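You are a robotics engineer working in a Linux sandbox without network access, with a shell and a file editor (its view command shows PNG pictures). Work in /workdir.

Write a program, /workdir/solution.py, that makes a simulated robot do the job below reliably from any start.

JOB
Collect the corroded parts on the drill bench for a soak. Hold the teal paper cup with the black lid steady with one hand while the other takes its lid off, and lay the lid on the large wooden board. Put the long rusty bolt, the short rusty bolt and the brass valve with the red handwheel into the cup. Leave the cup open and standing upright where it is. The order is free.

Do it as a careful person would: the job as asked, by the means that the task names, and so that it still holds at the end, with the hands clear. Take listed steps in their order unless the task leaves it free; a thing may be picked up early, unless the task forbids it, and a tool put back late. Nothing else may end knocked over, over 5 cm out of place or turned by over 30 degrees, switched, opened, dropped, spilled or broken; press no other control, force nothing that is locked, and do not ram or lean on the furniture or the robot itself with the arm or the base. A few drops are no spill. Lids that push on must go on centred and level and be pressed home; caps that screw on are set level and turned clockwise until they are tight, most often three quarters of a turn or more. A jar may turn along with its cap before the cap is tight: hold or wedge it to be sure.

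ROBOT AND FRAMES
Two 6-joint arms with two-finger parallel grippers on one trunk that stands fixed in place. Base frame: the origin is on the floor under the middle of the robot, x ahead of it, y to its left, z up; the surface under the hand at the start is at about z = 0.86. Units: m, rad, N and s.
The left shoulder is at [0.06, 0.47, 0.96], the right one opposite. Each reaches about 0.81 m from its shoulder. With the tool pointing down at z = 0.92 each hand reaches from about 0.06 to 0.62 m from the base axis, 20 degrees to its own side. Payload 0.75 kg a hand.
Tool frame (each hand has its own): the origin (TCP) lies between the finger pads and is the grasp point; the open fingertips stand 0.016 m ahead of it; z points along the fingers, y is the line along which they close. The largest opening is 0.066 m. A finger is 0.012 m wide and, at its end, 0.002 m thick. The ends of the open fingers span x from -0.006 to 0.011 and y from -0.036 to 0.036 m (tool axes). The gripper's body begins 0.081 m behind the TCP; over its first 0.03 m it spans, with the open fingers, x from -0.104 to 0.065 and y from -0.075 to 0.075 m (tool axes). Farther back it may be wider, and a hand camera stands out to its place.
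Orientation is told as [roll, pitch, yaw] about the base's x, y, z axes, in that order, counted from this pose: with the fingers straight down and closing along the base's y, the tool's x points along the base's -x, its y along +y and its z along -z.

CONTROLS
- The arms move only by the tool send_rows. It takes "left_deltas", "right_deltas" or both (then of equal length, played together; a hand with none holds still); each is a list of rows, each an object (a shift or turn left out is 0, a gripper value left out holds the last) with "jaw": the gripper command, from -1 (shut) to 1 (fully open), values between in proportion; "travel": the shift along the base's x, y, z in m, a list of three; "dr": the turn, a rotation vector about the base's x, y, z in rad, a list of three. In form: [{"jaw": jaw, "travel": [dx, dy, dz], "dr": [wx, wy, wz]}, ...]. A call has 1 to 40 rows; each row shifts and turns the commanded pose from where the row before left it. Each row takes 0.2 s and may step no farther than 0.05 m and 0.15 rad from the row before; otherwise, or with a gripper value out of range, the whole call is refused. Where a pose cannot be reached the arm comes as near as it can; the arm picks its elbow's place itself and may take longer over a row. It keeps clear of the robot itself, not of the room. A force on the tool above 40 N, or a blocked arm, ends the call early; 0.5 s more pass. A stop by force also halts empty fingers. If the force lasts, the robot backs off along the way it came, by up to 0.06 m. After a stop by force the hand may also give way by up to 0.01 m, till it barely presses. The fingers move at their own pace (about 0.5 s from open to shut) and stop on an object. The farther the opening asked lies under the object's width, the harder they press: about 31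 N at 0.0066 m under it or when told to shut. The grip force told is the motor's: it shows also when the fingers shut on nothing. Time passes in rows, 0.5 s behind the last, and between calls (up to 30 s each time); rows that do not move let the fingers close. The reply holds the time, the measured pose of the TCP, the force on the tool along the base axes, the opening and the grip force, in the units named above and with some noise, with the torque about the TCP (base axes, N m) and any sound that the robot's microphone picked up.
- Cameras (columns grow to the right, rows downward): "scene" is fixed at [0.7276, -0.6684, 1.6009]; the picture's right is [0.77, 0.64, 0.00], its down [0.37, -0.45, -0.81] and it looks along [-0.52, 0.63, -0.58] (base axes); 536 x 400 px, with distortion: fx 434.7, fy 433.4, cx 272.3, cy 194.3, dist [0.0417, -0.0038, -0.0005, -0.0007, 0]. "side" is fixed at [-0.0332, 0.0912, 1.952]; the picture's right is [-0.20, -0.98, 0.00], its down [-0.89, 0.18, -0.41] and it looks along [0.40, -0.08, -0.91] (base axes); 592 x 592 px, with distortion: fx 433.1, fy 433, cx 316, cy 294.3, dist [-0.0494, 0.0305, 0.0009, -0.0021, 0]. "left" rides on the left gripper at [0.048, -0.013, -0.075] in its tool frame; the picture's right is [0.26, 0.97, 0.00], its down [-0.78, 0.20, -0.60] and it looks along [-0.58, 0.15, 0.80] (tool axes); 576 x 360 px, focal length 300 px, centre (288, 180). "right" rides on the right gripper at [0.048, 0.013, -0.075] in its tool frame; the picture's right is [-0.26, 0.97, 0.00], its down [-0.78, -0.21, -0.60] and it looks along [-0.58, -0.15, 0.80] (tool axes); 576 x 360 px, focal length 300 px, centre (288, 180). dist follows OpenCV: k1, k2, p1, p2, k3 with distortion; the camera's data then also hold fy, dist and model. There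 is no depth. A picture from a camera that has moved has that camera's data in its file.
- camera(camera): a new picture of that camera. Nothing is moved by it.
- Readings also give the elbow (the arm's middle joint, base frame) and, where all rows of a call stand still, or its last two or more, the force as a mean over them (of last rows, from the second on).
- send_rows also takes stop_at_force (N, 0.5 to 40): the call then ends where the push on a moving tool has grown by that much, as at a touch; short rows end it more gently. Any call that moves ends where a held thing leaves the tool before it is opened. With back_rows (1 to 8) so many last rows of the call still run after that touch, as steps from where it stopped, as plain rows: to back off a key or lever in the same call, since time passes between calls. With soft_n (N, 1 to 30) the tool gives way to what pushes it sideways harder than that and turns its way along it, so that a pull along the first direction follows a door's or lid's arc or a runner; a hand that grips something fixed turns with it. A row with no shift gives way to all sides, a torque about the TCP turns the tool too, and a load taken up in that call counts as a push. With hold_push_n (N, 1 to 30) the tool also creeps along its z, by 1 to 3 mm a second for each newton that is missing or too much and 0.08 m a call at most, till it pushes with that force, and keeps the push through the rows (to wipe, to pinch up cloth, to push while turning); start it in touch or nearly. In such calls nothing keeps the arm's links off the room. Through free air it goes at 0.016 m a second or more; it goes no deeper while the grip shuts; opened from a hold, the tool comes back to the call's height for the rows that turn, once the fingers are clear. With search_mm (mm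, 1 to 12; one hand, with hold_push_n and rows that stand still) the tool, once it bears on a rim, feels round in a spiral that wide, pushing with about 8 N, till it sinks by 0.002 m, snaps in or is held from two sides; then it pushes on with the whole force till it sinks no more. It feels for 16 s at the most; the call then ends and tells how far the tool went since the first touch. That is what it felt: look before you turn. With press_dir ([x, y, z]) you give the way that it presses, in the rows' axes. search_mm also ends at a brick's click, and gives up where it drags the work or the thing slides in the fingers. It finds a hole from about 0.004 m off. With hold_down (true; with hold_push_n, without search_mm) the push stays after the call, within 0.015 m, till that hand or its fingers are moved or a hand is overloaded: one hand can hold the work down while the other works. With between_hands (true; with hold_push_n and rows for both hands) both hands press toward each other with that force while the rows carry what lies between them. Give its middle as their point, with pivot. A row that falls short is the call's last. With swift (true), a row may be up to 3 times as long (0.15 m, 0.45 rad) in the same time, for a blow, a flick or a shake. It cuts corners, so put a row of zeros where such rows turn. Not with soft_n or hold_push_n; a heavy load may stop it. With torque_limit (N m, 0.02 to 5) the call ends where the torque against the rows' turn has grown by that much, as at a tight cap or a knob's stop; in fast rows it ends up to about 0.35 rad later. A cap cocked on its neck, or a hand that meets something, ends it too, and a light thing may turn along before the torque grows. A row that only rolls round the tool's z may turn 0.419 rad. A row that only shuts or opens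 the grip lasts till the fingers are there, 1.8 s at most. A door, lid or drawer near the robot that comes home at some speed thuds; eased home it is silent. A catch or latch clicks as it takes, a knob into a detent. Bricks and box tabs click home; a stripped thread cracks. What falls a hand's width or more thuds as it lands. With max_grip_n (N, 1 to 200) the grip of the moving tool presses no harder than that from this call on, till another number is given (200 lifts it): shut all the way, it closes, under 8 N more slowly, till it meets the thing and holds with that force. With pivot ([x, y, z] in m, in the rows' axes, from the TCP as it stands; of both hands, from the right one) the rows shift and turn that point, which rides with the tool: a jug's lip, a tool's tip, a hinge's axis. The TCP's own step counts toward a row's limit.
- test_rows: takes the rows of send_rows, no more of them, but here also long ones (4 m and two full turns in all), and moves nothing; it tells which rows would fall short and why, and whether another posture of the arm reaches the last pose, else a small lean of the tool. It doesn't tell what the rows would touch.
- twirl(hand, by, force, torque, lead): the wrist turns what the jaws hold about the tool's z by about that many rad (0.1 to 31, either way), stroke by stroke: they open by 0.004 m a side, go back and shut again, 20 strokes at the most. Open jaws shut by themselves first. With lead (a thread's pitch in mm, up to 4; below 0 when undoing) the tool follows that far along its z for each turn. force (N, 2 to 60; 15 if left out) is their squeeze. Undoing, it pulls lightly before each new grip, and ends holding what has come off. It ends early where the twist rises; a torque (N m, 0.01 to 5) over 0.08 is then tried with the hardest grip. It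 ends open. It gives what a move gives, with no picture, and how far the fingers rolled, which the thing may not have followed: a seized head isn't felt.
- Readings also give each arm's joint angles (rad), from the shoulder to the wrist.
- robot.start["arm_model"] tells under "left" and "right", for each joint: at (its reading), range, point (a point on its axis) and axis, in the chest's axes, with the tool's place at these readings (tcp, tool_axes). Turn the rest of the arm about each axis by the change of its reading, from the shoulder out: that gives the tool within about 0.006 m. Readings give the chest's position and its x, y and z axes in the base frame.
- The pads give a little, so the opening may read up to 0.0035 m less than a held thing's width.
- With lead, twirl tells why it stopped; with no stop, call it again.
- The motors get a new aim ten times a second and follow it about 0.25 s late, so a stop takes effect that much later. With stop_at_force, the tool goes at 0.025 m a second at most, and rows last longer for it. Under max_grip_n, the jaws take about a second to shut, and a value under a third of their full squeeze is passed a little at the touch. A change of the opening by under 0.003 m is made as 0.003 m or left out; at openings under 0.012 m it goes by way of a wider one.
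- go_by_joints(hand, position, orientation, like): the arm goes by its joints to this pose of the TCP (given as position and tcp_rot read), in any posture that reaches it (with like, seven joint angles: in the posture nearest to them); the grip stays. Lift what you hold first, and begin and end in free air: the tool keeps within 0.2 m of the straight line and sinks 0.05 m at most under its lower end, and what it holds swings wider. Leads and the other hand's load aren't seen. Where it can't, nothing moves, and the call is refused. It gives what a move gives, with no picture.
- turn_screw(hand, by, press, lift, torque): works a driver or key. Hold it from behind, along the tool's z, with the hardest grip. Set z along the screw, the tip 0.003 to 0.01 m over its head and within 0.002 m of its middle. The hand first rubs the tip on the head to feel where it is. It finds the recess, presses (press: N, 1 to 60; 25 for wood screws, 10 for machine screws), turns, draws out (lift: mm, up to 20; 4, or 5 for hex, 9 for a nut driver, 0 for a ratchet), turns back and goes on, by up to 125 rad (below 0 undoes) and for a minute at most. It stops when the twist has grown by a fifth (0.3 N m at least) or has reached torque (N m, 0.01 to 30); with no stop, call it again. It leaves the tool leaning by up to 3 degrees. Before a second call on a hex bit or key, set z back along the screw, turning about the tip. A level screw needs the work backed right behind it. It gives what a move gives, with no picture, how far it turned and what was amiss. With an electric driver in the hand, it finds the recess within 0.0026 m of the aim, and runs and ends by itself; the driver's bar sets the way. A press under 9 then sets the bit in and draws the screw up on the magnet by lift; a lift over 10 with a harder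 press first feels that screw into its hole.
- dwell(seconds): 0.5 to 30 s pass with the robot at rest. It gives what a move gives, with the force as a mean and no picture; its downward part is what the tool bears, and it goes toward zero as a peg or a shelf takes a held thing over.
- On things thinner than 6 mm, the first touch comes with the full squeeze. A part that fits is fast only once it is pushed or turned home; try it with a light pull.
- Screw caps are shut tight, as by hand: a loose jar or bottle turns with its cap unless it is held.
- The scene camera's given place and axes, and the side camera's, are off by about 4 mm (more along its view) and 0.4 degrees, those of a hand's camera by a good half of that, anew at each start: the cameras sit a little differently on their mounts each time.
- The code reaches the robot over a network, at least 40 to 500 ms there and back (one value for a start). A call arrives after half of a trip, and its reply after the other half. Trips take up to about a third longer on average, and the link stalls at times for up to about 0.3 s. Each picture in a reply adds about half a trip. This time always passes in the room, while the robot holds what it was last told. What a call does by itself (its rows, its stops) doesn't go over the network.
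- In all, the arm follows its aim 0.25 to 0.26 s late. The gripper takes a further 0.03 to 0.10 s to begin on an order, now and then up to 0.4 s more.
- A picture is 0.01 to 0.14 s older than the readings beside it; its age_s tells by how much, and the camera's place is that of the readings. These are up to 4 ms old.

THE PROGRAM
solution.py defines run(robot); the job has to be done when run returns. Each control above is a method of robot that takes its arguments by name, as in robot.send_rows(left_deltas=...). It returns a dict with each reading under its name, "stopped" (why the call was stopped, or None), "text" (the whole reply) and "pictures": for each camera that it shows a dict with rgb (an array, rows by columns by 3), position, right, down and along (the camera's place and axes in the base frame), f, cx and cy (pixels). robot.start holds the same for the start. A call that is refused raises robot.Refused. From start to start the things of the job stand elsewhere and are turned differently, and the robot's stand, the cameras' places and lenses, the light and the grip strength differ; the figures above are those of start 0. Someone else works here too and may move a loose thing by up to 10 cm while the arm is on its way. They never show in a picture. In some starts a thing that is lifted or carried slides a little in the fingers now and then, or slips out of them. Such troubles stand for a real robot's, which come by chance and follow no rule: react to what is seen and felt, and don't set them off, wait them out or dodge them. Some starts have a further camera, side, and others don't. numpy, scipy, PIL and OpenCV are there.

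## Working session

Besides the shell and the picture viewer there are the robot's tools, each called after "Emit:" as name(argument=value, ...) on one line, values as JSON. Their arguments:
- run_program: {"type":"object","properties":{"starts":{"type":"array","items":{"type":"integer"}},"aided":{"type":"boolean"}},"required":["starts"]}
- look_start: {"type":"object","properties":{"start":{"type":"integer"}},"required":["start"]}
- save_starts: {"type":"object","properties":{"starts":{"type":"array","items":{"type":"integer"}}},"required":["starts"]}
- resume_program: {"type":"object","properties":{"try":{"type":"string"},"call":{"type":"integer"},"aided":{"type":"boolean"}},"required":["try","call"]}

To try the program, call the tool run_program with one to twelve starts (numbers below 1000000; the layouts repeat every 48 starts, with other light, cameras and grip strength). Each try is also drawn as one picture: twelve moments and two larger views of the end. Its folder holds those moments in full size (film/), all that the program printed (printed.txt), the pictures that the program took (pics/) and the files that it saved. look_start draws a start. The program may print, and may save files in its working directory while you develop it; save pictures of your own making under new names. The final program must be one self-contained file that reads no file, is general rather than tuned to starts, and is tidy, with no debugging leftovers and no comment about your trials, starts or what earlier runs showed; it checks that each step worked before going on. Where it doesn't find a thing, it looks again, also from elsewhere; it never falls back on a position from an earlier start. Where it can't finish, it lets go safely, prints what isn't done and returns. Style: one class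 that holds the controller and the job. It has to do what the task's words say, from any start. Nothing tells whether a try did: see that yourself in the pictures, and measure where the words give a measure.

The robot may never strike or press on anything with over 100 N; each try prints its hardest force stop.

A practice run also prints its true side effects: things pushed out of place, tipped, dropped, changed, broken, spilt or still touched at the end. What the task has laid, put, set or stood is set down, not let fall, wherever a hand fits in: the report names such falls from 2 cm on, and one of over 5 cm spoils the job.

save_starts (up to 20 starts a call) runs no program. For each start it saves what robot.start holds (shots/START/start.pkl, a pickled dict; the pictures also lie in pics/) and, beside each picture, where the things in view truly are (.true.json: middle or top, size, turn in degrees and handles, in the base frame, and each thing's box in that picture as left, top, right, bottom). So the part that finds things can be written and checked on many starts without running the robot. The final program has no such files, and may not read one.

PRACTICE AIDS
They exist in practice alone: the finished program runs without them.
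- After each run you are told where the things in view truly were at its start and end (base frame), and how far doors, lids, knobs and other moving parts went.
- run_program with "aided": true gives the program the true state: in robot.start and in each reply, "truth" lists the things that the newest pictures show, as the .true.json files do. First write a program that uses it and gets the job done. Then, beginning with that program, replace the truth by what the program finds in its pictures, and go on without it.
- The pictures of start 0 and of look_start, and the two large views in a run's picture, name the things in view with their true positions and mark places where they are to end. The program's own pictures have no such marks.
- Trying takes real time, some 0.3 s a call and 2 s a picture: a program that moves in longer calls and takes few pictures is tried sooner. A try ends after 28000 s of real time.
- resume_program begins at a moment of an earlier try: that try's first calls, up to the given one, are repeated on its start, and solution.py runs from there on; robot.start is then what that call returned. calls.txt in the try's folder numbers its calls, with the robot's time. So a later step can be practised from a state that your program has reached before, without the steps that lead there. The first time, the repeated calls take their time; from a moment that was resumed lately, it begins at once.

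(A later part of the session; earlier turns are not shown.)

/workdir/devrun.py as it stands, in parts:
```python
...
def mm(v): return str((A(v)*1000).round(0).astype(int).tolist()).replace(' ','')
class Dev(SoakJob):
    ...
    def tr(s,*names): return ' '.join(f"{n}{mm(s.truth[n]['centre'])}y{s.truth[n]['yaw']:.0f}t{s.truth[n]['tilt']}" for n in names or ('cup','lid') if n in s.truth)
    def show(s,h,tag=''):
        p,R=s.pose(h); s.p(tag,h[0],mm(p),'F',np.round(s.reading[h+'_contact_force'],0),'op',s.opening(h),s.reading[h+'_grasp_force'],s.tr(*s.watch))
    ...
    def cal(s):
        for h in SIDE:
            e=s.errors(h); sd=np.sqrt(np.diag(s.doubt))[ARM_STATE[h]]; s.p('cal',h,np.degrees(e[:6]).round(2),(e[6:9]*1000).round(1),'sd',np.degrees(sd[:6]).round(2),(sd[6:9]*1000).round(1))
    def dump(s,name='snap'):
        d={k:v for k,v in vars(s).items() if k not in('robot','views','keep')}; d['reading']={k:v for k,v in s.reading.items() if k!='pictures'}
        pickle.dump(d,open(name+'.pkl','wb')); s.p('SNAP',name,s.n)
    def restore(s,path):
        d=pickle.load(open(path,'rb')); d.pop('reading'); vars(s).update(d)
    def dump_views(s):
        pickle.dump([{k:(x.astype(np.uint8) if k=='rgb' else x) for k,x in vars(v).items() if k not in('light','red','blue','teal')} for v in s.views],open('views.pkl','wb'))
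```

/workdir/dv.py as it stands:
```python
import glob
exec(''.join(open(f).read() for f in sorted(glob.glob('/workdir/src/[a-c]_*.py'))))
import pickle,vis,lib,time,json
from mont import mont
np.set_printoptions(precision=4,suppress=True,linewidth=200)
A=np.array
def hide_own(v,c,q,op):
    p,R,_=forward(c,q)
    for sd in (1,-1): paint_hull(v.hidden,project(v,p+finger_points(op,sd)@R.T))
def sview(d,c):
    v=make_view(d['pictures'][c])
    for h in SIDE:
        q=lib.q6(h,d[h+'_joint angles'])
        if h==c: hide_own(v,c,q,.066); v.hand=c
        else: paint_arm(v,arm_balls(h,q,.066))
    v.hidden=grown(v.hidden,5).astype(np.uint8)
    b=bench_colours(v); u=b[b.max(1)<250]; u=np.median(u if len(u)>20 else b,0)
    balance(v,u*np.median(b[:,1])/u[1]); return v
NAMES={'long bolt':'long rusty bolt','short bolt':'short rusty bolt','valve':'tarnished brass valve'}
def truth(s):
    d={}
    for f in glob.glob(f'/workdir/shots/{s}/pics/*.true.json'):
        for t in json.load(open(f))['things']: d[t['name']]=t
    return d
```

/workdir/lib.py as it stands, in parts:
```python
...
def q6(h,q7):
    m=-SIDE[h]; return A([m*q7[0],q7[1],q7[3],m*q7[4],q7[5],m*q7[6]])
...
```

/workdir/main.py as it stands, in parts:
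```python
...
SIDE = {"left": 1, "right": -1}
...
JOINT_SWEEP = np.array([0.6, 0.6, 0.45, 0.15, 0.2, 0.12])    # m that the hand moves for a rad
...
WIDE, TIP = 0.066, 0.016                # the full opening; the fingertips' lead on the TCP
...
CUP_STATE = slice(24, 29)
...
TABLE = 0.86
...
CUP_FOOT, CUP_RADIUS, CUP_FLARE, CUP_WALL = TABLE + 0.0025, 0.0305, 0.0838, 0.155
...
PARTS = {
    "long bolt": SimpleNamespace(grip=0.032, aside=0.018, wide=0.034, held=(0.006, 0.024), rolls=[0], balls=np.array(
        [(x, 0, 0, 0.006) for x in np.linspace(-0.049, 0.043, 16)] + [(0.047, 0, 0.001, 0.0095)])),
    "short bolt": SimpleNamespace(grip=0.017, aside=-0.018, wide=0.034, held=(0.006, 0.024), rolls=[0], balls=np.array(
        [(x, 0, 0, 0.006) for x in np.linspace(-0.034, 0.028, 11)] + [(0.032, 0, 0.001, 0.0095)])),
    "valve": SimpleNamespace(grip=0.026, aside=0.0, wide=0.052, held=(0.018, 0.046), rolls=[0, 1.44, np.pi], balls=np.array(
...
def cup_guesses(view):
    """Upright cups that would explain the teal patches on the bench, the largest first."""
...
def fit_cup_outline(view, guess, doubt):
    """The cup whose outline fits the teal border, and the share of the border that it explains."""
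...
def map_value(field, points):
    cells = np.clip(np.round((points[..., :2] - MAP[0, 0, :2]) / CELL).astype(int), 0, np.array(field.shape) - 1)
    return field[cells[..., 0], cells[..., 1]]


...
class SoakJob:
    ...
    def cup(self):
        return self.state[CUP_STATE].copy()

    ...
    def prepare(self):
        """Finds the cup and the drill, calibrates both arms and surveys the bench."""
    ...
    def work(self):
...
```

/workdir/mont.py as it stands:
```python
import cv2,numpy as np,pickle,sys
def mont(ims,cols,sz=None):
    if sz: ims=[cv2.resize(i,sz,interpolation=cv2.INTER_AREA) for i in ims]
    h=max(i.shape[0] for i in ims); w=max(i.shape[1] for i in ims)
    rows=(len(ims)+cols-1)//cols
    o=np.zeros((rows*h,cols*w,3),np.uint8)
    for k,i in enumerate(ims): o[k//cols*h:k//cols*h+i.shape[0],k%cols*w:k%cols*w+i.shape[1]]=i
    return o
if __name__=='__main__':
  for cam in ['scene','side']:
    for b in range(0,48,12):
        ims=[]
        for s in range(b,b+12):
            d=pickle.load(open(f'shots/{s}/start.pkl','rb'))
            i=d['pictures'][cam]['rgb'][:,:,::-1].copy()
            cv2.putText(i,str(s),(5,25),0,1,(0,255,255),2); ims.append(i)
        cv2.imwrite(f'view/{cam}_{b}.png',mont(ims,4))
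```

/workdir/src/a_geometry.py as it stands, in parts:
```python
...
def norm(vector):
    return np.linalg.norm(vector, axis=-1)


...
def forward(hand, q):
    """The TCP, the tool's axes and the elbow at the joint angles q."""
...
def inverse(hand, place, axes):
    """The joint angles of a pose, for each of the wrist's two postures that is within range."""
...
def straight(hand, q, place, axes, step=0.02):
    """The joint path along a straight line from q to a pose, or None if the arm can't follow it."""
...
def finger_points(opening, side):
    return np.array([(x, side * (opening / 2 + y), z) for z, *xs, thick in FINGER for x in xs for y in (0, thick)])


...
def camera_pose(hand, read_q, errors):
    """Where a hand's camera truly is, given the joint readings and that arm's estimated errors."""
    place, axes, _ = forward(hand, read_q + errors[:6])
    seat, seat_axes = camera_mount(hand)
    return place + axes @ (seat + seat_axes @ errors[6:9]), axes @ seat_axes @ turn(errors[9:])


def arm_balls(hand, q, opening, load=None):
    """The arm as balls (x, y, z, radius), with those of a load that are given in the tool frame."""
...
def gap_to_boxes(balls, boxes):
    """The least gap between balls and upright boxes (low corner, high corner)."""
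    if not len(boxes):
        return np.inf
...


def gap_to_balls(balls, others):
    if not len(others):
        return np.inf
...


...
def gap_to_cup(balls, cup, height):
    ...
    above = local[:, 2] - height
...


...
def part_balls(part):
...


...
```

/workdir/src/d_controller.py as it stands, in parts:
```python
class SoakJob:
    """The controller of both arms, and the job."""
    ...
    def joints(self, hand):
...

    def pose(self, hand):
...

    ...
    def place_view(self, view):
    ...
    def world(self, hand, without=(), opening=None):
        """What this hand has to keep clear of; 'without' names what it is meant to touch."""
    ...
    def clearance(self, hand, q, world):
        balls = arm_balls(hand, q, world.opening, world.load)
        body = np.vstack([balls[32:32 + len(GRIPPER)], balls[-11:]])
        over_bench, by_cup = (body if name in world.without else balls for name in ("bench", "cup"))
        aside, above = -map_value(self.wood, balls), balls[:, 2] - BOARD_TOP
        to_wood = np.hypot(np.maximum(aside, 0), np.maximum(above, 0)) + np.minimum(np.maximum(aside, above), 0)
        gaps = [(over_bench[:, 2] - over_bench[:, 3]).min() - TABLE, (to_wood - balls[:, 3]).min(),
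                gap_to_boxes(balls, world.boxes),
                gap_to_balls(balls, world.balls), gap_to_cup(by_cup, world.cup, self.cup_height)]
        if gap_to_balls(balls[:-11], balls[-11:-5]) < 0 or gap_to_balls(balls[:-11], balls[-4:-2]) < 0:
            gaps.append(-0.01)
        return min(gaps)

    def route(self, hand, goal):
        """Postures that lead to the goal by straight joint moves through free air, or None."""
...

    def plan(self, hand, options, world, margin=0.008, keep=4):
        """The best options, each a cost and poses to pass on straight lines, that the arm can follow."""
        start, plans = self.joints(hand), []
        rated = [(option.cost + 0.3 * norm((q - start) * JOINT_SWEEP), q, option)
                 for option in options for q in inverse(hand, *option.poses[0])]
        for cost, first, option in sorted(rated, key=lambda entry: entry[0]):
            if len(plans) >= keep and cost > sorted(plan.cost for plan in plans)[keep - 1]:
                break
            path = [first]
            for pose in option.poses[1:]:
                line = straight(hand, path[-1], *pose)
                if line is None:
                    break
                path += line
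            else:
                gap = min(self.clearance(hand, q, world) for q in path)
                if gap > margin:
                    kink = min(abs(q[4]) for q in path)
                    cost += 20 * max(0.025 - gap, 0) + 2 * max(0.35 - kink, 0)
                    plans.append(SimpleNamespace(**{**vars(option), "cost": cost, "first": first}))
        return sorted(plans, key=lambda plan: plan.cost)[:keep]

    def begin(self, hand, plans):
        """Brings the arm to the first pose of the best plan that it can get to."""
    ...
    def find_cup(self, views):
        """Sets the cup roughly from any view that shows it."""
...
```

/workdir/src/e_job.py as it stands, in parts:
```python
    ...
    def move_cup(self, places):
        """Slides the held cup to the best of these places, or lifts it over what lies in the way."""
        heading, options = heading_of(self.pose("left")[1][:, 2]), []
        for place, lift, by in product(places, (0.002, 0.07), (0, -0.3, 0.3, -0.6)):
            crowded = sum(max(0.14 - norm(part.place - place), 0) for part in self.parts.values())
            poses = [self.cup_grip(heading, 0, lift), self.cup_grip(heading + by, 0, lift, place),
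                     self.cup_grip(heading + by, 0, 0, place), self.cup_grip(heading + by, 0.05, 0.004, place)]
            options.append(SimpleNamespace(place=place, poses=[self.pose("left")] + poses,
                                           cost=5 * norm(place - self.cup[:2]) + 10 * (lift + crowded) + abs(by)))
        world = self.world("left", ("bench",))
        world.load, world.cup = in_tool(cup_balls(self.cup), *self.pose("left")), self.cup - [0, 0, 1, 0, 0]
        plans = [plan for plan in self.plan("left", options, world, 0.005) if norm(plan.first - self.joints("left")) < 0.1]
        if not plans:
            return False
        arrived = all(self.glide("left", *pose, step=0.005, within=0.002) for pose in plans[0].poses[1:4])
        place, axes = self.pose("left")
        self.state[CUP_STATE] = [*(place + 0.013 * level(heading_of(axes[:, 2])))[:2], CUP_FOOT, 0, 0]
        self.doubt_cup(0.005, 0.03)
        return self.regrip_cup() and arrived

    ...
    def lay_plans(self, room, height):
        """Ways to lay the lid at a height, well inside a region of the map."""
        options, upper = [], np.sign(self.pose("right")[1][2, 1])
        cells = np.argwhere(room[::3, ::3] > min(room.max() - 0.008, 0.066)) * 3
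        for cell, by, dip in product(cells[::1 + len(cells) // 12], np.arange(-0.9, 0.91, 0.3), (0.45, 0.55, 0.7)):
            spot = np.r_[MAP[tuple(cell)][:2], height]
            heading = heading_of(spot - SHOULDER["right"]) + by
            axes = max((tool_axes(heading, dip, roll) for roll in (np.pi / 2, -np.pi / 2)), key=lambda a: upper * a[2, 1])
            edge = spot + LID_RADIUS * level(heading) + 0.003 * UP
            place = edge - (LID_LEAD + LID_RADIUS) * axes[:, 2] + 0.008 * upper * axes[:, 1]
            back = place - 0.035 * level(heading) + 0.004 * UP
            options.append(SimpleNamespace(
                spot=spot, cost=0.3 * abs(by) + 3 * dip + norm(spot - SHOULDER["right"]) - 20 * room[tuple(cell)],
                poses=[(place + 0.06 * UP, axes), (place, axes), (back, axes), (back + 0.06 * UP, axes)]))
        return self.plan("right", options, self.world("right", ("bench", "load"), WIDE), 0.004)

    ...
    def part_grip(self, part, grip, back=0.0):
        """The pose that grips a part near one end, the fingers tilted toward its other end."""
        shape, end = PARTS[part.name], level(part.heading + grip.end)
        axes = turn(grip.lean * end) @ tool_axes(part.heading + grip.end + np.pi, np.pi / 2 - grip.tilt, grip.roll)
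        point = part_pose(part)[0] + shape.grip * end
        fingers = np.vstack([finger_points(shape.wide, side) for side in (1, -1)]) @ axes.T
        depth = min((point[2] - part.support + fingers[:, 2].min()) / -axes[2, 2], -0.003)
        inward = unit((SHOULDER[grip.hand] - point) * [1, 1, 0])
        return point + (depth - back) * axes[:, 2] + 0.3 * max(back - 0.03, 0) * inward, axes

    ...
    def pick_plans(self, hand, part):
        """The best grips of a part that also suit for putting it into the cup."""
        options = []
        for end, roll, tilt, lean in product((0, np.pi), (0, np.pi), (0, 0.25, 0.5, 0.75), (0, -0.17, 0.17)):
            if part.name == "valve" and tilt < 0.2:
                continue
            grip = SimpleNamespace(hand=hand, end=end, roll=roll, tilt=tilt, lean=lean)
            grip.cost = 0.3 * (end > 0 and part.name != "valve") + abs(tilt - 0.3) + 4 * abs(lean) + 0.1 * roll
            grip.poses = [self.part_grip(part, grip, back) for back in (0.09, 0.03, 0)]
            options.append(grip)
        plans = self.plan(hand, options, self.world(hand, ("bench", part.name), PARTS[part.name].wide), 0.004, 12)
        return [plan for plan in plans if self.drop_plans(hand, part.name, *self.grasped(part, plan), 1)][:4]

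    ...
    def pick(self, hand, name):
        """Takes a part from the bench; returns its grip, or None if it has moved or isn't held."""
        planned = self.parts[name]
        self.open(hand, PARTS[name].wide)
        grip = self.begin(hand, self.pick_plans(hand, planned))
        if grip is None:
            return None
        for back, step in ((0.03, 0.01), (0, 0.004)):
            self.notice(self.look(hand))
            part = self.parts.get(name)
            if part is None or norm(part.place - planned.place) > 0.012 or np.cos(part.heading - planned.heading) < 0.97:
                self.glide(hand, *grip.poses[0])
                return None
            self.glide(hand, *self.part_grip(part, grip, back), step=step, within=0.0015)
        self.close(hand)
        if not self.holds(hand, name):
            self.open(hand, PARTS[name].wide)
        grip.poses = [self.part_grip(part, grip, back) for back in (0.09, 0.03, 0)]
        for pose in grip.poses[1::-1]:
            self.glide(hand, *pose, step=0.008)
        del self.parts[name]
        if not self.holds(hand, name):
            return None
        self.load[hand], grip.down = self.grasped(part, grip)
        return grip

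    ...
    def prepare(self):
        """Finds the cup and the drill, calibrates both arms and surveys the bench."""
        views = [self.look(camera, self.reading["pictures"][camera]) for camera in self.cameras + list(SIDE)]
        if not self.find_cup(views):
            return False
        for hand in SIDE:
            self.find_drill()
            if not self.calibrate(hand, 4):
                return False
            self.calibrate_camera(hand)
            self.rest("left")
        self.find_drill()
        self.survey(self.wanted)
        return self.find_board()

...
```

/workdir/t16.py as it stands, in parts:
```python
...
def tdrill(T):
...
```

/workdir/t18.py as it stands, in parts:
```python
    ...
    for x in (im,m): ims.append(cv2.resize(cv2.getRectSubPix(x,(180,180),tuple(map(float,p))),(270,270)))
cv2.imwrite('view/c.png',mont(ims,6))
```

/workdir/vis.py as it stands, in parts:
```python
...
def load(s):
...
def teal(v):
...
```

```bash
cd /workdir && cat > kin.py <<'E'
"""offline: planning only, on an ideal kinematic robot with the true places"""
from devrun import *
import vis,lib
from t16 import tdrill
from dv import NAMES
class Fake:
    class Refused(Exception): pass
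class Kin(SoakJob):
    def __init__(s,n):
        s.d,s.T=vis.load(n); r=Fake(); r.start=s.d; s.q={h:lib.q6(h,s.d[h+'_joint angles']) for h in SIDE}; s.op={h:WIDE for h in SIDE}
        s.log=[]; s.dist=0; s.moves=0; s.next=None
        super().__init__(r); s.q0=dict(s.q)
    def read_joints(s,h): return s.q[h]
    def opening(s,h): return s.op[h]
    def swing(s,h,goal):
        w=s.route(h,goal)
        if w is None: s.log.append('noroute-'+h[0]); return False
        for q in w: s.dist+=norm((q-s.q[h])*JOINT_SWEEP); s.q[h]=q; s.moves+=1
        return True
    def follow(s,h,path,**k): s.q[h]=path[-1]; return True
    def glide(s,h,*a,**k):
        ok=super().glide(h,*a,**k)
        if not ok: s.log.append('GLIDEFAIL-'+h[0])
        return ok
    def open(s,h,o=WIDE):
        s.op[h]=o
        if h=='right' and o<.04: s.lid_loose=True
    def close(s,h,f=200): s.op[h]=.06 if (h=='left' and f==10) else .0155 if f==10 else .02; return s.op[h]
    def look(s,c,picture=None):
        if picture is not None: return super().look(c,picture)
        v=SimpleNamespace(hand=c if c in SIDE else None,place=camera_pose(c,s.q[c],np.zeros(12))[0] if c in SIDE else np.zeros(3),fake=1); return v
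    def sight_cup(s,v): s.state[CUP_STATE]=[*(s.cup[:2] if s.cup_home is not None else s.T['paper coffee cup']['centre'][:2]),CUP_FOOT,0,0]; s.doubt*=.3; return True
    def calibrate_camera(s,h): pass
    def find_drill(s):
        super().find_drill(); t=tdrill(s.T)
        if t is not None and s.moves: s.drill=np.r_[t-.01,0,t+.01,0]
    def notice(s,v):
        if not s.parts and s.wood.max()<0:
            for u in s.views[:2]:
                w,s.wanted=s.wanted,[]; super().notice(u); s.wanted=w
            for n,t in NAMES.items(): s.parts[n]=SimpleNamespace(name=n,place=A(s.T[t]['centre'][:2]),heading=np.radians(s.T[t]['yaw']+180),roll=0,support=TABLE,near=False)
        if v.hand:
            for n,p in list(s.parts.items()):
                if norm(p.place-v.place[:2])<.3: s.parts[n]=SimpleNamespace(**{**vars(p),'near':True})
    def lid_on_board(s): return True
def wrap(n):
    f=getattr(SoakJob,n)
    def g(s,*a,**k):
        t0=time.time(); c=s.cup; r=f(s,*a,**k); ok=r is not None and r is not False
        if n=='pick' and ok: s.log.append(f'{a[1][0]}:{a[0][0]}{r.tilt:.1f}{"L" if r.lean else ""}{"E" if r.end and a[1]!="valve" else ""}{"R" if r.roll else ""}')
        elif n=='move_cup': s.log.append(f'move{ok}{(s.cup-c)[:2].round(2)}')
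        elif not ok and n!='release_cup': s.log.append('FAIL-'+n)
        elif n=='release_cup': s.log.append('rel')
        if time.time()-t0>8: s.log.append(f'slow-{n}{time.time()-t0:.0f}')
        return r
    setattr(Kin,n,g)
for n in 'calibrate survey find_board hold_cup move_cup take_lid lay_lid pick put_in_cup release_cup look_at rest'.split(): wrap(n)
if __name__=='__main__':
    for n in map(int,sys.argv[1:]):
        j=Kin(n); t0=time.time(); j.work(); print(n,f't{time.time()-t0:.0f} d{j.dist:.1f} w{j.wood.max():.3f}',j.wanted,' '.join(j.log),flush=True)
E
export OMP_NUM_THREADS=1 OPENBLAS_NUM_THREADS=1; (timeout 550 python kin.py $(seq 0 2 46) > k0.txt 2>&1 &  timeout 550 python kin.py $(seq 1 2 47) > k1.txt 2>&1; wait); sort -n k0.txt k1.txt | cut -c1-260
```

```text
0 t22 d11.9 w0.076 [] l:r0.2 s:r0.2 v:r0.2 rel
1 t8 d5.2 w0.076 ['long bolt', 'short bolt', 'valve'] noroute-l FAIL-lay_lid FAIL-lay_lid FAIL-lay_lid
2 t26 d11.7 w0.076 [] l:r0.2 s:r0.2E v:r0.2 rel
3 t20 d11.4 w0.080 [] l:r0.2E s:r0.2 v:r0.2 rel
4 t27 d15.8 w0.077 ['valve'] l:r0.2 s:r0.2 rel FAIL-pick rel FAIL-pick rel FAIL-pick rel FAIL-pick rel FAIL-pick rel FAIL-pick rel
5 t15 d10.7 w0.076 [] l:r0.5E s:r0.2 v:r0.2 rel
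6 t22 d11.6 w0.080 [] l:r0.5E s:r0.2 v:r0.2 rel
7 t16 d10.7 w0.076 [] l:r0.2 s:r0.2 v:r0.2 rel
8 t22 d11.6 w0.080 [] l:r0.2 s:r0.2 v:r0.2 rel
9 t20 d11.0 w0.072 [] noroute-l l:r0.5E s:r0.5E v:r0.2 rel
10 t5 d4.3 w0.076 ['long bolt', 'short bolt', 'valve'] moveTrue[ 0.01 -0.16] FAIL-lay_lid FAIL-lay_lid FAIL-lay_lid
11 t7 d5.3 w0.076 ['long bolt', 'short bolt', 'valve'] FAIL-lay_lid FAIL-lay_lid FAIL-lay_lid
12 t24 d11.0 w0.080 [] l:r0.2 s:r0.2 v:r0.2 rel
13 t25 d11.1 w0.076 [] l:r0.2 s:r0.2 v:r0.2 rel
14 t5 d4.2 w0.080 ['long bolt', 'short bolt', 'valve'] FAIL-lay_lid FAIL-lay_lid FAIL-lay_lid
15 t23 d10.1 w0.076 [] l:r0.2E s:r0.2E v:r0.2 rel
16 t17 d11.5 w0.076 [] l:r0.2 s:r0.2 v:r0.2 rel
17 t41 d19.5 w0.078 ['valve'] moveTrue[-0.04 -0.18] rel l:r0.5E s:r0.2 rel FAIL-pick rel FAIL-pick rel FAIL-pick rel FAIL-pick rel FAIL-pick rel FAIL-pick moveFalse[0. 0.] rel
18 t26 d11.4 w0.080 [] l:r0.2 s:r0.2 v:r0.2 rel
19 t28 d12.2 w0.080 [] l:r0.0 s:r0.2 v:r0.2 rel
20 t28 d13.6 w0.080 [] moveTrue[-0.01 -0.04] l:r0.2E s:r0.2 rel v:l0.8L moveTrue[0.01 0.04] rel
21 t19 d10.5 w0.076 [] l:r0.2 s:r0.2 v:r0.2 rel
22 t22 d10.3 w0.076 [] l:r0.5E s:r0.2E v:r0.2 rel
23 t26 d10.1 w0.080 [] l:r0.2 s:r0.2 v:r0.2 rel
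24 t32 d19.2 w0.078 ['valve'] l:r0.5E rel s:l0.8 rel FAIL-pick rel FAIL-pick rel FAIL-pick rel FAIL-pick rel FAIL-pick rel FAIL-pick rel
25 t29 d12.4 w0.076 [] l:r0.2 s:r0.2 v:r0.2 rel
26 t22 d13.5 w0.080 [] moveTrue[-0.03 -0.11] rel l:r0.2E s:r0.2 v:r0.2 moveFalse[0. 0.] rel
27 t26 d11.7 w0.076 [] l:r0.2 s:r0.2 v:r0.2 rel
28 t0 d0.0 w-1.000 ['long bolt', 'short bolt', 'valve'] 
29 t38 d18.1 w0.080 ['valve'] l:r0.2 s:r0.2E rel FAIL-pick rel FAIL-pick rel FAIL-pick rel FAIL-pick rel FAIL-pick rel FAIL-pick rel
30 t28 d10.8 w0.080 [] l:r0.2E s:r0.0 v:r0.2 rel
31 t18 d10.3 w0.080 [] l:r0.5LE s:r0.2 v:r0.2 rel
32 t25 d18.4 w0.076 ['valve'] moveTrue[ 0.03 -0.11] rel l:r0.8LER s:r0.5E rel FAIL-pick rel FAIL-pick rel FAIL-pick rel FAIL-pick rel FAIL-pick rel FAIL-pick moveTrue[-0.03  0.11] rel
33 t20 d11.6 w0.076 [] l:r0.5 s:r0.2 v:r0.2 rel
34 t19 d10.4 w0.076 [] l:r0.2 s:r0.2 v:r0.2 rel
35 t15 d16.7 w0.064 ['long bolt'] rel FAIL-pick rel FAIL-pick rel FAIL-pick rel FAIL-pick rel FAIL-pick rel FAIL-pick s:r0.5 v:r0.2 rel
36 t22 d11.3 w0.076 [] l:r0.5LE s:r0.2 v:r0.2L rel
37 t7 d4.3 w0.080 ['long bolt', 'short bolt', 'valve'] moveFalse[0. 0.] moveFalse[0. 0.] moveFalse[0. 0.] moveFalse[0. 0.]
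38 t25 d11.4 w0.076 [] l:r0.2 s:r0.2E v:r0.2 rel
39 t17 d12.2 w0.076 [] moveTrue[-0.06 -0.15] rel l:r0.8LR s:r0.2E v:r0.2 moveTrue[0.06 0.15] rel
40 t27 d10.4 w0.079 [] l:r0.2E s:r0.2E v:r0.2 rel
41 t20 d12.3 w0.078 [] l:r0.2 s:r0.2 v:r0.2 rel
42 t19 d10.1 w0.076 [] l:r0.2 s:r0.2 v:r0.2 rel
43 t18 d11.3 w0.076 [] l:r0.2E s:r0.2 v:r0.2 rel
44 t18 d16.6 w0.076 [] moveTrue[-0.01 -0.05] rel l:l0.2R s:r0.2E v:r0.2 moveTrue[0.01 0.05] rel
45 t24 d11.9 w0.076 [] l:r0.2 s:r0.2 v:r0.2 rel
46 t17 d12.2 w0.080 [] l:r0.2E s:r0.2 v:r0.2 rel
47 t17 d11.0 w0.077 [] l:r0.5 s:r0.2 v:r0.2 rel
```

```bash
cd /workdir && cat > top.py <<'E'
from kin import *
from mont import mont
def draw(j,k=1.6):
    im=np.full(MAP.shape,235,np.uint8); im[j.wood>0]=(80,160,220); im=cv2.resize(im,None,fx=k,fy=k,interpolation=cv2.INTER_NEAREST)
    P=lambda p:tuple(int(v) for v in ((A(p[:2])-MAP[0,0,:2])/CELL*k)[::-1])
    for p in j.parts.values():
        for b in part_balls(p): cv2.circle(im,P(b),max(1,int(b[3]/CELL*k)),(30,30,140),-1)
    cv2.circle(im,P(j.cup),int(.045/CELL*k),(140,140,0),2)
    for b in (DRILL+j.drill)[:4]: cv2.rectangle(im,P(b),P(b[3:]),(0,0,0))
    for h in SIDE: cv2.circle(im,P(SHOULDER[h]),int(.6/CELL*k),(0,180,0),1)
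    return im[::-1,::-1][:,int(70*k):-int(30*k)].copy()
if __name__=='__main__':
  ims=[]
  for n in map(int,sys.argv[1:]):
    j=Kin(n)
    if not j.prepare(): continue
    im=draw(j); cv2.putText(im,str(n),(5,20),0,.7,(0,0,255),2); ims.append(im)
  cv2.imwrite('view/c.png',mont(ims,3))
E
python top.py 1 10 11 14 4 17 24 29 32 35 37 26 20 44 39
```

```text
(no output)
```

View /workdir/view/c.png

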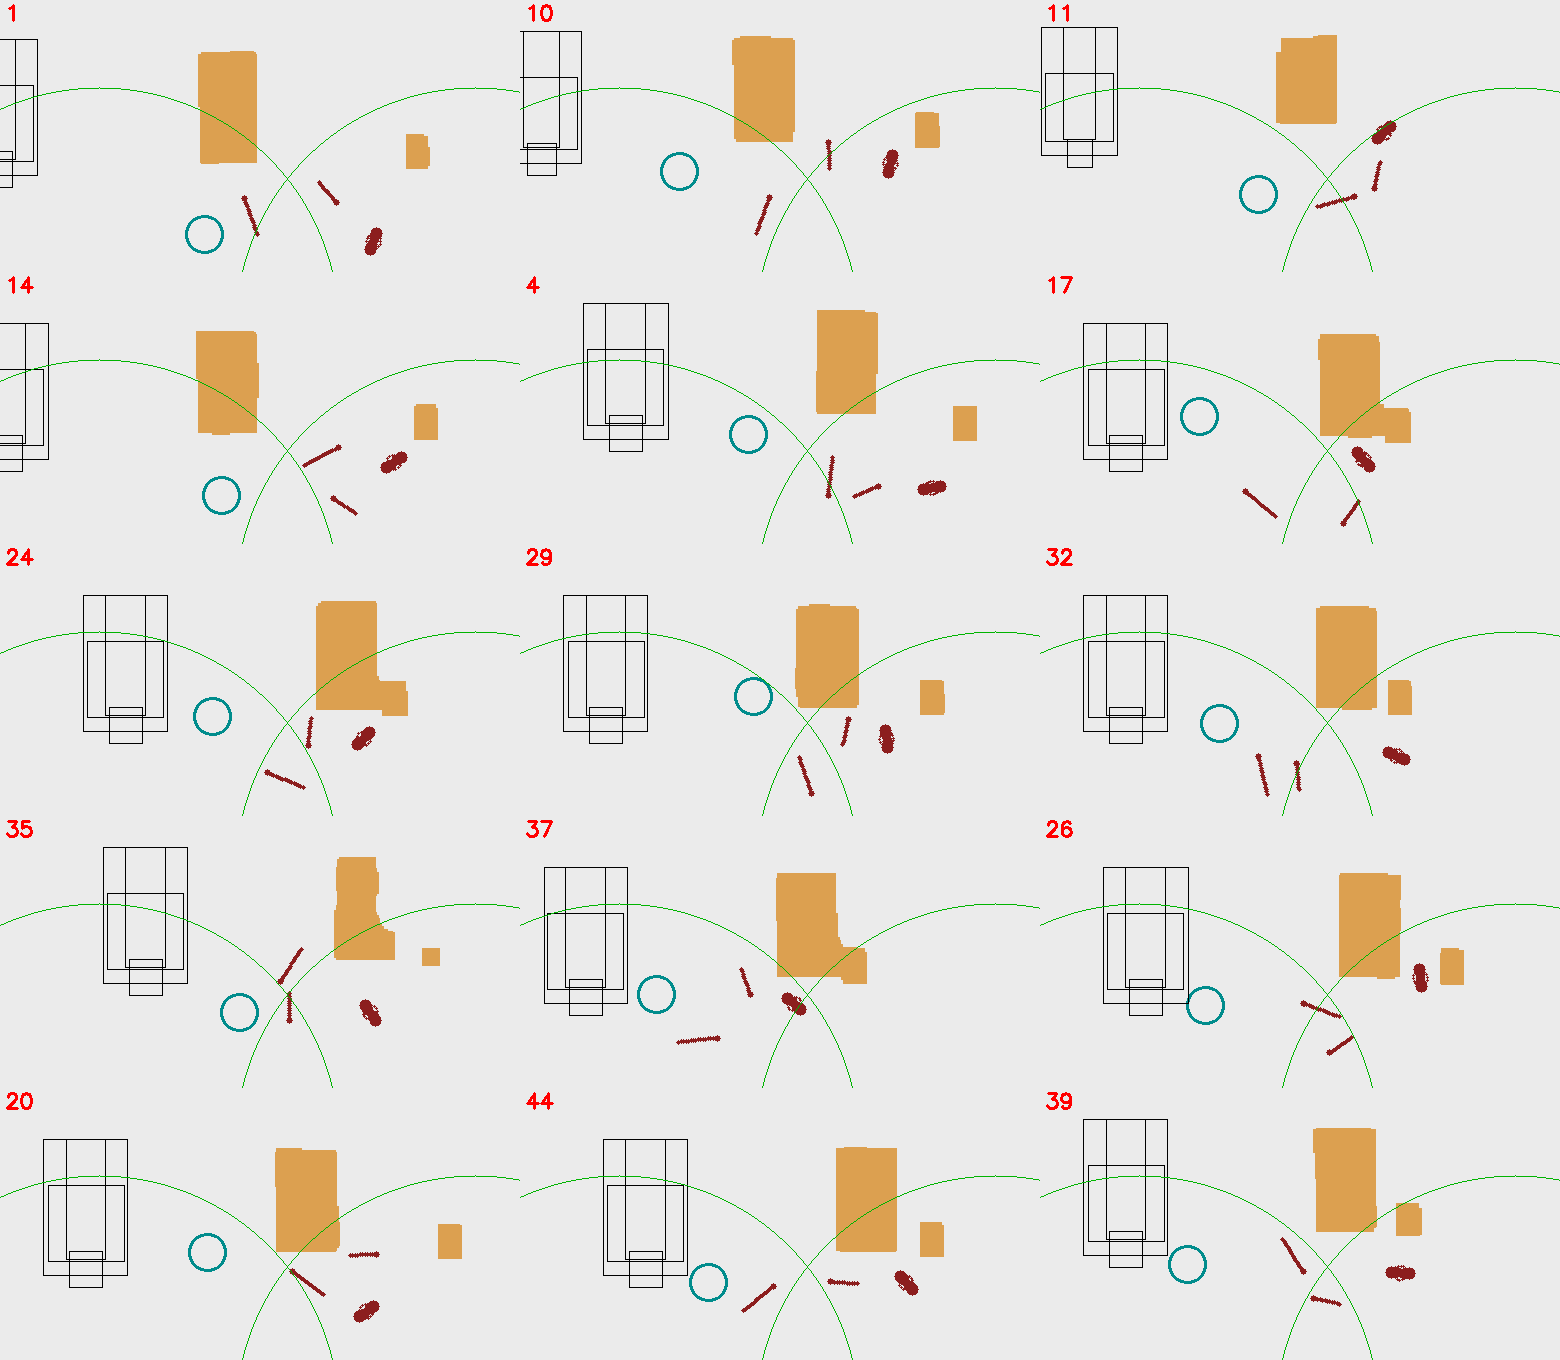

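```bash
cd /workdir && cat > t19.py <<'E'
from kin import *
import collections
def why(j,hand,options,world,margin):
    C=collections.Counter(); G=[]
    for o in options:
        Q=inverse(hand,*o.poses[0])
        if not Q: C['ik0']+=1
        for q in Q:
            path=[q]
            for i,p in enumerate(o.poses[1:]):
                l=straight(hand,path[-1],*p)
                if l is None: C[f'line{i+1}'+('ik' if not inverse(hand,*p) else 'kink')]+=1; break
                path+=l
            else:
                g=min(j.clearance(hand,q,world) for q in path); C['ok' if g>margin else 'gap']+=1; G.append(g)
    return dict(C),(round(max(G),3) if G else None)
old=SoakJob.plan
def plan(s,hand,options,world,margin=.008,keep=4):
    r=old(s,hand,options,world,margin,keep)
    if not r:
        k=(sys._getframe(1).f_code.co_name,hand,str(why(s,hand,options,world,margin)))
        if k not in seen and sum(x[:2]==k[:2] for x in seen)<2: seen.add(k); print('   ',*k)
    return r
Kin.plan=plan
for n in map(int,sys.argv[1:]):
    seen=set(); print(n); j=Kin(n); j.work()
E
OMP_NUM_THREADS=1 python t19.py 1 11 4 35 37 26 17
```

```text
1
    lay_plans right ({'ik0': 183, 'gap': 7, 'line2kink': 1}, np.float64(-0.01))
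11
    lay_plans right ({'ik0': 154, 'line2kink': 5, 'gap': 17}, np.float64(0.002))
4
    drop_plans right ({'ik0': 68}, None)
    drop_plans right ({'ik0': 27, 'gap': 14}, np.float64(0.0))
    pick_plans left ({'ik0': 34, 'line1ik': 2}, None)
35
    pick_plans right ({'ik0': 42, 'line1ik': 12}, None)
    pick_plans left ({'ik0': 30, 'gap': 30}, np.float64(-0.012))
37
26
    drop_plans right ({'ik0': 49, 'gap': 36, 'line1ik': 2}, np.float64(0.001))
    drop_plans right ({'ik0': 59, 'gap': 18}, np.float64(0.003))
    move_cup left ({'gap': 7, 'line2kink': 1}, np.float64(0.004))
17
    pick_plans right ({'ik0': 32, 'line1ik': 2, 'line2ik': 2, 'gap': 22}, np.float64(-0.016))
    drop_plans right ({'ik0': 66, 'gap': 4}, np.float64(0.003))
    drop_plans right ({'ik0': 26, 'gap': 16}, np.float64(0.002))
    pick_plans left ({'ik0': 36}, None)
    move_cup left ({'gap': 6, 'line2kink': 2}, np.float64(-0.002))
```

```bash
cd /workdir && python - <<'E'
s=open('t19.py').read()
s=s.replace("G.append(g)","G.append((g,parts(j,hand,min(path,key=lambda q:j.clearance(hand,q,world)),world)))").replace("(round(max(G),3) if G else None)","(max(G)[1] if G else None)")
s=s.replace("def why(","""def parts(s,hand,q,w):
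    B=arm_balls(hand,q,w.opening,w.load); body=np.r_[32:32+len(GRIPPER),len(B)-11:len(B)]; al=np.arange(len(B)); out={}
    def add(n,f,idx):
        g=[f(B[i:i+1]) for i in idx]; out[n]=(round(float(min(g)),3),int(idx[np.argmin(g)]))
    add('table',lambda b:b[0,2]-b[0,3]-TABLE,body if 'bench' in w.without else al)
    add('wood',lambda b:float(max(-map_value(s.wood,b)[0],b[0,2]-BOARD_TOP)-b[0,3]),al)
    for i,x in enumerate(w.boxes): add(f'box{i}',lambda b:gap_to_boxes(b,x[None]),al)
    add('balls',lambda b:gap_to_balls(b,w.balls),al); add('cup',lambda b:gap_to_cup(b,w.cup,s.cup_height),body if 'cup' in w.without else al)
    return str({k:v for k,v in out.items() if v[0]<.01})+f' q{q.round(2)} p{forward(hand,q)[0].round(3)} n{len(B)}'
def why(""")
open('t19.py','w').write(s)
E
OMP_NUM_THREADS=1 python t19.py 1 11 4 35 26 17 24
```

```text
1
    lay_plans right ({'ik0': 183, 'gap': 7, 'line2kink': 1}, "{'box3': (-0.01, 68)} q[ 1.02  0.95  0.82 -0.94  0.46 -0.5 ] p[0.508 0.12  0.941] n72")
11
    lay_plans right ({'ik0': 154, 'line2kink': 5, 'gap': 17}, "{'box3': (0.002, 68)} q[0.62 0.92 0.87 0.98 0.45 0.46] p[0.614 0.015 0.941] n72")
4
    drop_plans right ({'ik0': 68}, None)
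    drop_plans right ({'ik0': 27, 'gap': 14}, "{'box3': (0.0, 68), 'balls': (0.009, 29)} q[ 1.03  0.84  0.91 -1.92  0.21 -1.19] p[0.481 0.155 1.044] n72")
    pick_plans left ({'ik0': 34, 'line1ik': 2}, None)
35
    pick_plans right ({'ik0': 42, 'line1ik': 12}, None)
    pick_plans left ({'ik0': 30, 'gap': 30}, "{'cup': (-0.012, 48)} q[-0.86  0.7   0.89  0.07  1.31 -0.3 ] p[0.452 0.033 0.95 ] n72")
26
    drop_plans right ({'ik0': 49, 'gap': 36, 'line1ik': 2}, "{'box3': (0.001, 68), 'balls': (0.002, 25)} q[0.99 0.83 0.94 1.68 0.59 1.37] p[0.364 0.193 1.042] n72")
    drop_plans right ({'ik0': 59, 'gap': 18}, "{'box3': (0.003, 68), 'balls': (0.004, 21)} q[0.99 0.8  0.92 1.44 0.58 1.59] p[0.364 0.188 1.039] n72")
    move_cup left ({'gap': 7, 'line2kink': 1}, "{'box4': (0.004, 61)} q[-0.38 -0.01  2.73  0.18 -0.66 -0.08] p[0.38 0.32 0.89] n77")
17
    pick_plans right ({'ik0': 32, 'line1ik': 2, 'line2ik': 2, 'gap': 22}, "{'balls': (-0.016, 48)} q[ 1.37  0.77  1.17 -0.74  0.7  -2.25] p[0.273 0.139 0.879] n72")
    drop_plans right ({'ik0': 66, 'gap': 4}, "{'box3': (0.003, 68)} q[0.95 0.8  0.46 0.22 0.77 2.91] p[0.456 0.133 1.13 ] n72")
    drop_plans right ({'ik0': 26, 'gap': 16}, "{'box3': (0.002, 68)} q[ 1.02  0.82  0.94 -1.98  0.22 -1.13] p[0.487 0.147 1.044] n72")
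    pick_plans left ({'ik0': 36}, None)
    move_cup left ({'gap': 6, 'line2kink': 2}, "{'box4': (-0.002, 15)} q[-0.27  0.17  2.44  0.16 -0.54 -0.09] p[0.476 0.337 0.892] n77")
24
    drop_plans right ({'ik0': 56, 'gap': 20, 'line1kink': 2, 'line1ik': 2}, "{'box3': (0.003, 68), 'balls': (0.003, 21)} q[1.01 0.81 0.96 2.1  0.2  1.02] p[0.427 0.183 1.042] n72")
    drop_plans right ({'ik0': 51, 'gap': 32, 'line1ik': 2}, "{'box3': (-0.002, 68), 'box11': (0.007, 55), 'balls': (-0.002, 25)} q[ 1.18  0.93  0.79  1.26 -0.46  1.91] p[0.429 0.193 1.047] n72")
    pick_plans left ({'ik0': 26, 'line1ik': 6, 'gap': 12}, "{'box2': (-0.002, 68)} q[-1.23  1.08  0.58 -2.61 -0.89  2.57] p[ 0.371 -0.168  0.88 ] n72")
```

```bash
cd /workdir && python - <<'E'
s=open('src/d_controller.py').read()
s=s.replace("                gap_to_boxes(balls, world.boxes),\n","                gap_to_boxes(np.delete(balls, [-4, -3], 0), world.boxes),\n")
s=s.replace("def plan(self, hand, options, world, margin=0.008, keep=4):","def plan(self, hand, options, world, margin=0.008, keep=4, from_here=False):")
s=s.replace("""                 for option in options for q in inverse(hand, *option.poses[0])]""","""                 for option in options for q in ([start] if from_here else inverse(hand, *option.poses[0]))]""")
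s=s.replace("for pose in option.poses[1:]:\n                line","for pose in option.poses[0 if from_here else 1:]:\n                line")
open('src/d_controller.py','w').write(s)
s=open('src/e_job.py').read()
s=s.replace("product(places, (0.002, 0.07), (0, -0.3, 0.3, -0.6))","product(places, (0.002, 0.07), np.arange(-0.9, 0.91, 0.3))")
s=s.replace("poses=[self.pose(\"left\")] + poses,\n","poses=poses,\n")
s=s.replace("""plans = [plan for plan in self.plan("left", options, world, 0.005) if norm(plan.first - self.joints("left")) < 0.1]""","""plans = self.plan("left", options, world, 0.0, from_here=True)""")
s=s.replace("plans[0].poses[1:4]","plans[0].poses[:3]")
s=s.replace("(0, 0.25, 0.5, 0.75), (0, -0.17, 0.17)):","(0, 0.25, 0.5, 0.75), (0, -0.17, 0.17, -0.35, 0.35)):")
s=s.replace("finger_points(shape.wide, side) for side in (1, -1)]) @ axes.T","finger_points(grip.wide, side) for side in (1, -1)]) @ axes.T")
s=s.replace("grip = SimpleNamespace(hand=hand, end=end, roll=roll, tilt=tilt, lean=lean)\n","grip = SimpleNamespace(hand=hand, end=end, roll=roll, tilt=tilt, lean=lean,\n                                   wide=PARTS[part.name].wide - 0.03 * abs(lean))\n")
s=s.replace("""        self.open(hand, PARTS[name].wide)
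        grip = self.begin(hand, self.pick_plans(hand, planned))
        if grip is None:
            return None
""","""        grip = self.begin(hand, self.pick_plans(hand, planned))
        if grip is None:
            return None
        self.open(hand, grip.wide)
""").replace("            self.open(hand, PARTS[name].wide)\n","            self.open(hand, grip.wide)\n")
s=s.replace("room[::3, ::3] > min(room.max() - 0.008, 0.066)) * 3","room[::3, ::3] > LID_RADIUS + 0.012) * 3").replace("cells[::1 + len(cells) // 12]","cells[::1 + len(cells) // 40]")
s=s.replace("""        if not self.find_cup(views):
            return False
""","""        for swing in (0, 0.5, 0.9):
            if self.find_cup(views):
                break
            self.find_drill()
            for hand in SIDE:
                self.swing(hand, REST - [swing * SIDE[hand], 0, 0, 0, 0, 0])
            views = [self.look(camera) for camera in self.cameras + list(SIDE)]
""")
open('src/e_job.py','w').write(s)
E
python - <<'E'
import sys; sys.path.insert(0,'/workdir')
from kin import *
j=Kin(28); V=[j.look(c,j.d['pictures'][c]) for c in ('scene','side','left','right')]
from mont import mont
cv2.imwrite('/workdir/view/c.png',mont([v.rgb[...,::-1].astype(np.uint8)//np.uint8(1+v.hidden[...,None]) for v in V[:2]],2))
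for v in V: print([fit_cup_outline(v,g,[0.04, 0.04, 0.002, 0.005, 0.005]) for g in cup_guesses(v)], v.teal.sum())
E
export OMP_NUM_THREADS=1 OPENBLAS_NUM_THREADS=1; (timeout 550 python kin.py 1 10 11 14 4 17 24 > k0.txt 2>&1 &  timeout 550 python kin.py 29 32 35 37 26 20 44 39 > k1.txt 2>&1; wait); sort -n k0.txt k1.txt | cut -c1-260
```

```text
[(None, 0.0)] 386
[] 0
[] 0
[(array([ 0.3984,  0.0549,  0.8624, -0.0001, -0.0001]), np.float64(0.12264150943396226))] 1357
1 t17 d11.2 w0.076 [] noroute-l l:r0.2E s:r0.2 v:r0.2 rel
4 t18 d12.1 w0.077 [] l:r0.2 s:r0.2 v:r0.2 rel
10 t14 d13.0 w0.076 [] moveTrue[ 0.01 -0.16] rel l:r0.2LE s:r0.2E v:r0.2 moveTrue[-0.01  0.16] rel
11 t22 d10.8 w0.076 [] l:r0.2 s:r0.2 v:r0.2 rel
14 t22 d10.3 w0.080 [] l:r0.2 s:r0.2R v:r0.2 rel
17 t15 d13.4 w0.078 [] moveTrue[-0.04 -0.18] rel l:r0.5E s:r0.2 v:r0.2 moveTrue[0.04 0.18] rel
20 t17 d11.5 w0.080 [] moveTrue[-0.01 -0.04] l:r0.2E s:r0.2 v:r0.2 moveTrue[0.01 0.04] rel
24 t18 d11.6 w0.078 [] l:r0.2E s:r0.2 v:r0.2 rel
26 t20 d12.3 w0.080 [] moveTrue[-0.03 -0.11] l:r0.2ER s:r0.2 v:r0.2 moveTrue[0.03 0.11] rel
29 t18 d11.7 w0.080 [] l:r0.2 s:r0.2E v:r0.2 rel
32 t15 d12.3 w0.076 [] moveTrue[ 0.03 -0.11] l:r0.5LE s:r0.2E v:r0.2 moveTrue[-0.03  0.11] rel
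35 t18 d10.5 w0.064 [] l:r0.2L s:r0.5 v:r0.2 rel
37 t16 d16.2 w0.080 [] moveTrue[-0.05 -0.18] rel l:l0.5E rel s:l0.2ER rel v:r0.2 moveTrue[0.05 0.18] rel
39 t16 d9.6 w0.076 [] moveTrue[-0.06 -0.15] l:r0.5 s:r0.0 v:r0.2 moveTrue[0.06 0.15] rel
44 t16 d12.2 w0.076 [] moveTrue[-0.01 -0.05] l:r0.5L s:r0.0 v:r0.2 moveTrue[0.01 0.05] rel
```

View /workdir/view/c.png

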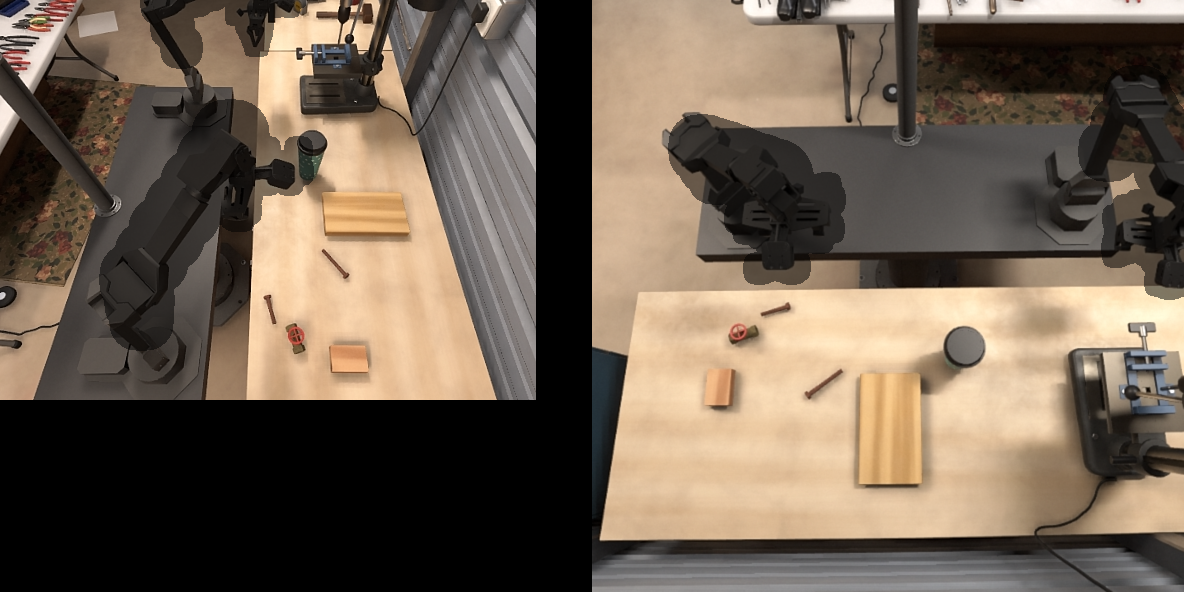

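```bash
cd /workdir && cat >> devrun.py <<'E'
def _short(x):
    if isinstance(x,SimpleNamespace): return '{'+' '.join(f'{k}={v:.2f}' for k,v in vars(x).items() if k in('end','roll','tilt','lean','heading') )+'}' if not hasattr(x,'rgb') else 'view'
    if isinstance(x,np.ndarray): return mm(x) if x.size<4 else '..'
    return '' if callable(x) else str(x)
def _wrap(n):
    f=getattr(SoakJob,n)
    def g(s,*a,**k):
        if n in('pick','put_in_cup'): s.watch=('cup',a[1])
        elif n in('take_lid','lay_lid','hold_cup','move_cup'): s.watch=()
        s.depth+=1; t0=time.process_time(); n0=s.n
        try: r=f(s,*a,**k)
        finally: s.depth-=1
        if s.n>n0 or r is False or r is None: s.p(f'<{n}({",".join(map(_short,a))})',_short(r),f'from {n0}',s.tr(*s.watch) if n not in('look_at','survey','calibrate','rest') else '')
        if n=='calibrate' and a[0]=='right' and a[1]>1: s.cal()
        if n in('prepare',): s.p('drill',mm(s.drill),s.tr('drill press table')); s.dump('prep')
        if n in('hold_cup','bring_cup_in_reach','open_cup','collect') and s.n>n0: s.dump(f'snap{s.n}')
        return r
    setattr(Dev,n,g)
for _n in 'prepare calibrate survey find_board look_at hold_cup release_cup move_cup regrip_cup bring_cup_in_reach take_lid lay_lid lid_on_board open_cup pick put_in_cup put_back collect rest'.split(): _wrap(_n)
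def _notice(s,v):
    old=dict(s.parts); SoakJob.notice(s,v); out=[]
    for n in PARTS:
        p=s.parts.get(n); t=s.truth.get(n)
        if p is not old.get(n):
            if p is None: out.append(n[0]+':LOST'); continue
            a=(np.degrees(p.heading)-t['yaw'])%360-180 if t else 0
            if n=='valve': a=(a+90)%180-90
            out.append(f"{n[0]}:{mm(p.place-t['centre'][:2]) if t else '?'}{a:.0f}d"+(f' r{p.roll:.0f}' if p.roll else '')+f' f{p.found:.2f}m{p.missed:.2f}b{p.beside:.2f}c{p.clear:.2f}')
    v.noticed=(s.cup,s.cup_height,old); s.p('notice',v.camera,f'w{s.wood.max():.3f}',*out)
Dev.notice=_notice
def _close(s,h,*a):
    r=SoakJob.close(s,h,*a); s.show(h,'closed'); return r
Dev.close=_close
def main(robot,f=None):
    j=Dev(robot)
    try: (f or Dev.work)(j)
    except Exception: j.p(traceback.format_exc()); raise
    finally: j.p('END',j.wanted,f'cpu{time.process_time():.0f}',j.tr('cup','lid',*PARTS)); j.dump_views()
E
python - <<'E'
s=open('/workdir/devrun.py').read()
s=s.replace("if k not in('light','red','blue','teal')}","if k not in('light','red','blue','teal','bench','wood','grey','rust','brass','wheel')}").replace("    def dump_views(s):\n","    def dump_views(s):\n        for v in s.views: s.place_view(v)\n        pickle.dump(s.colours,open('colours.pkl','wb'))\n")
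s=s.replace("; s.p('SNAP',name,s.n)","")
open('/workdir/devrun.py','w').write(s)
E
cat > solution.py <<'E'
import sys; sys.path.insert(0,'/workdir')
import devrun
def run(robot): devrun.main(robot)
E
python -c "import devrun"; df -h /workdir | tail -1
```

```text
/dev/vda        252G  2.1G   80G   3% /
```

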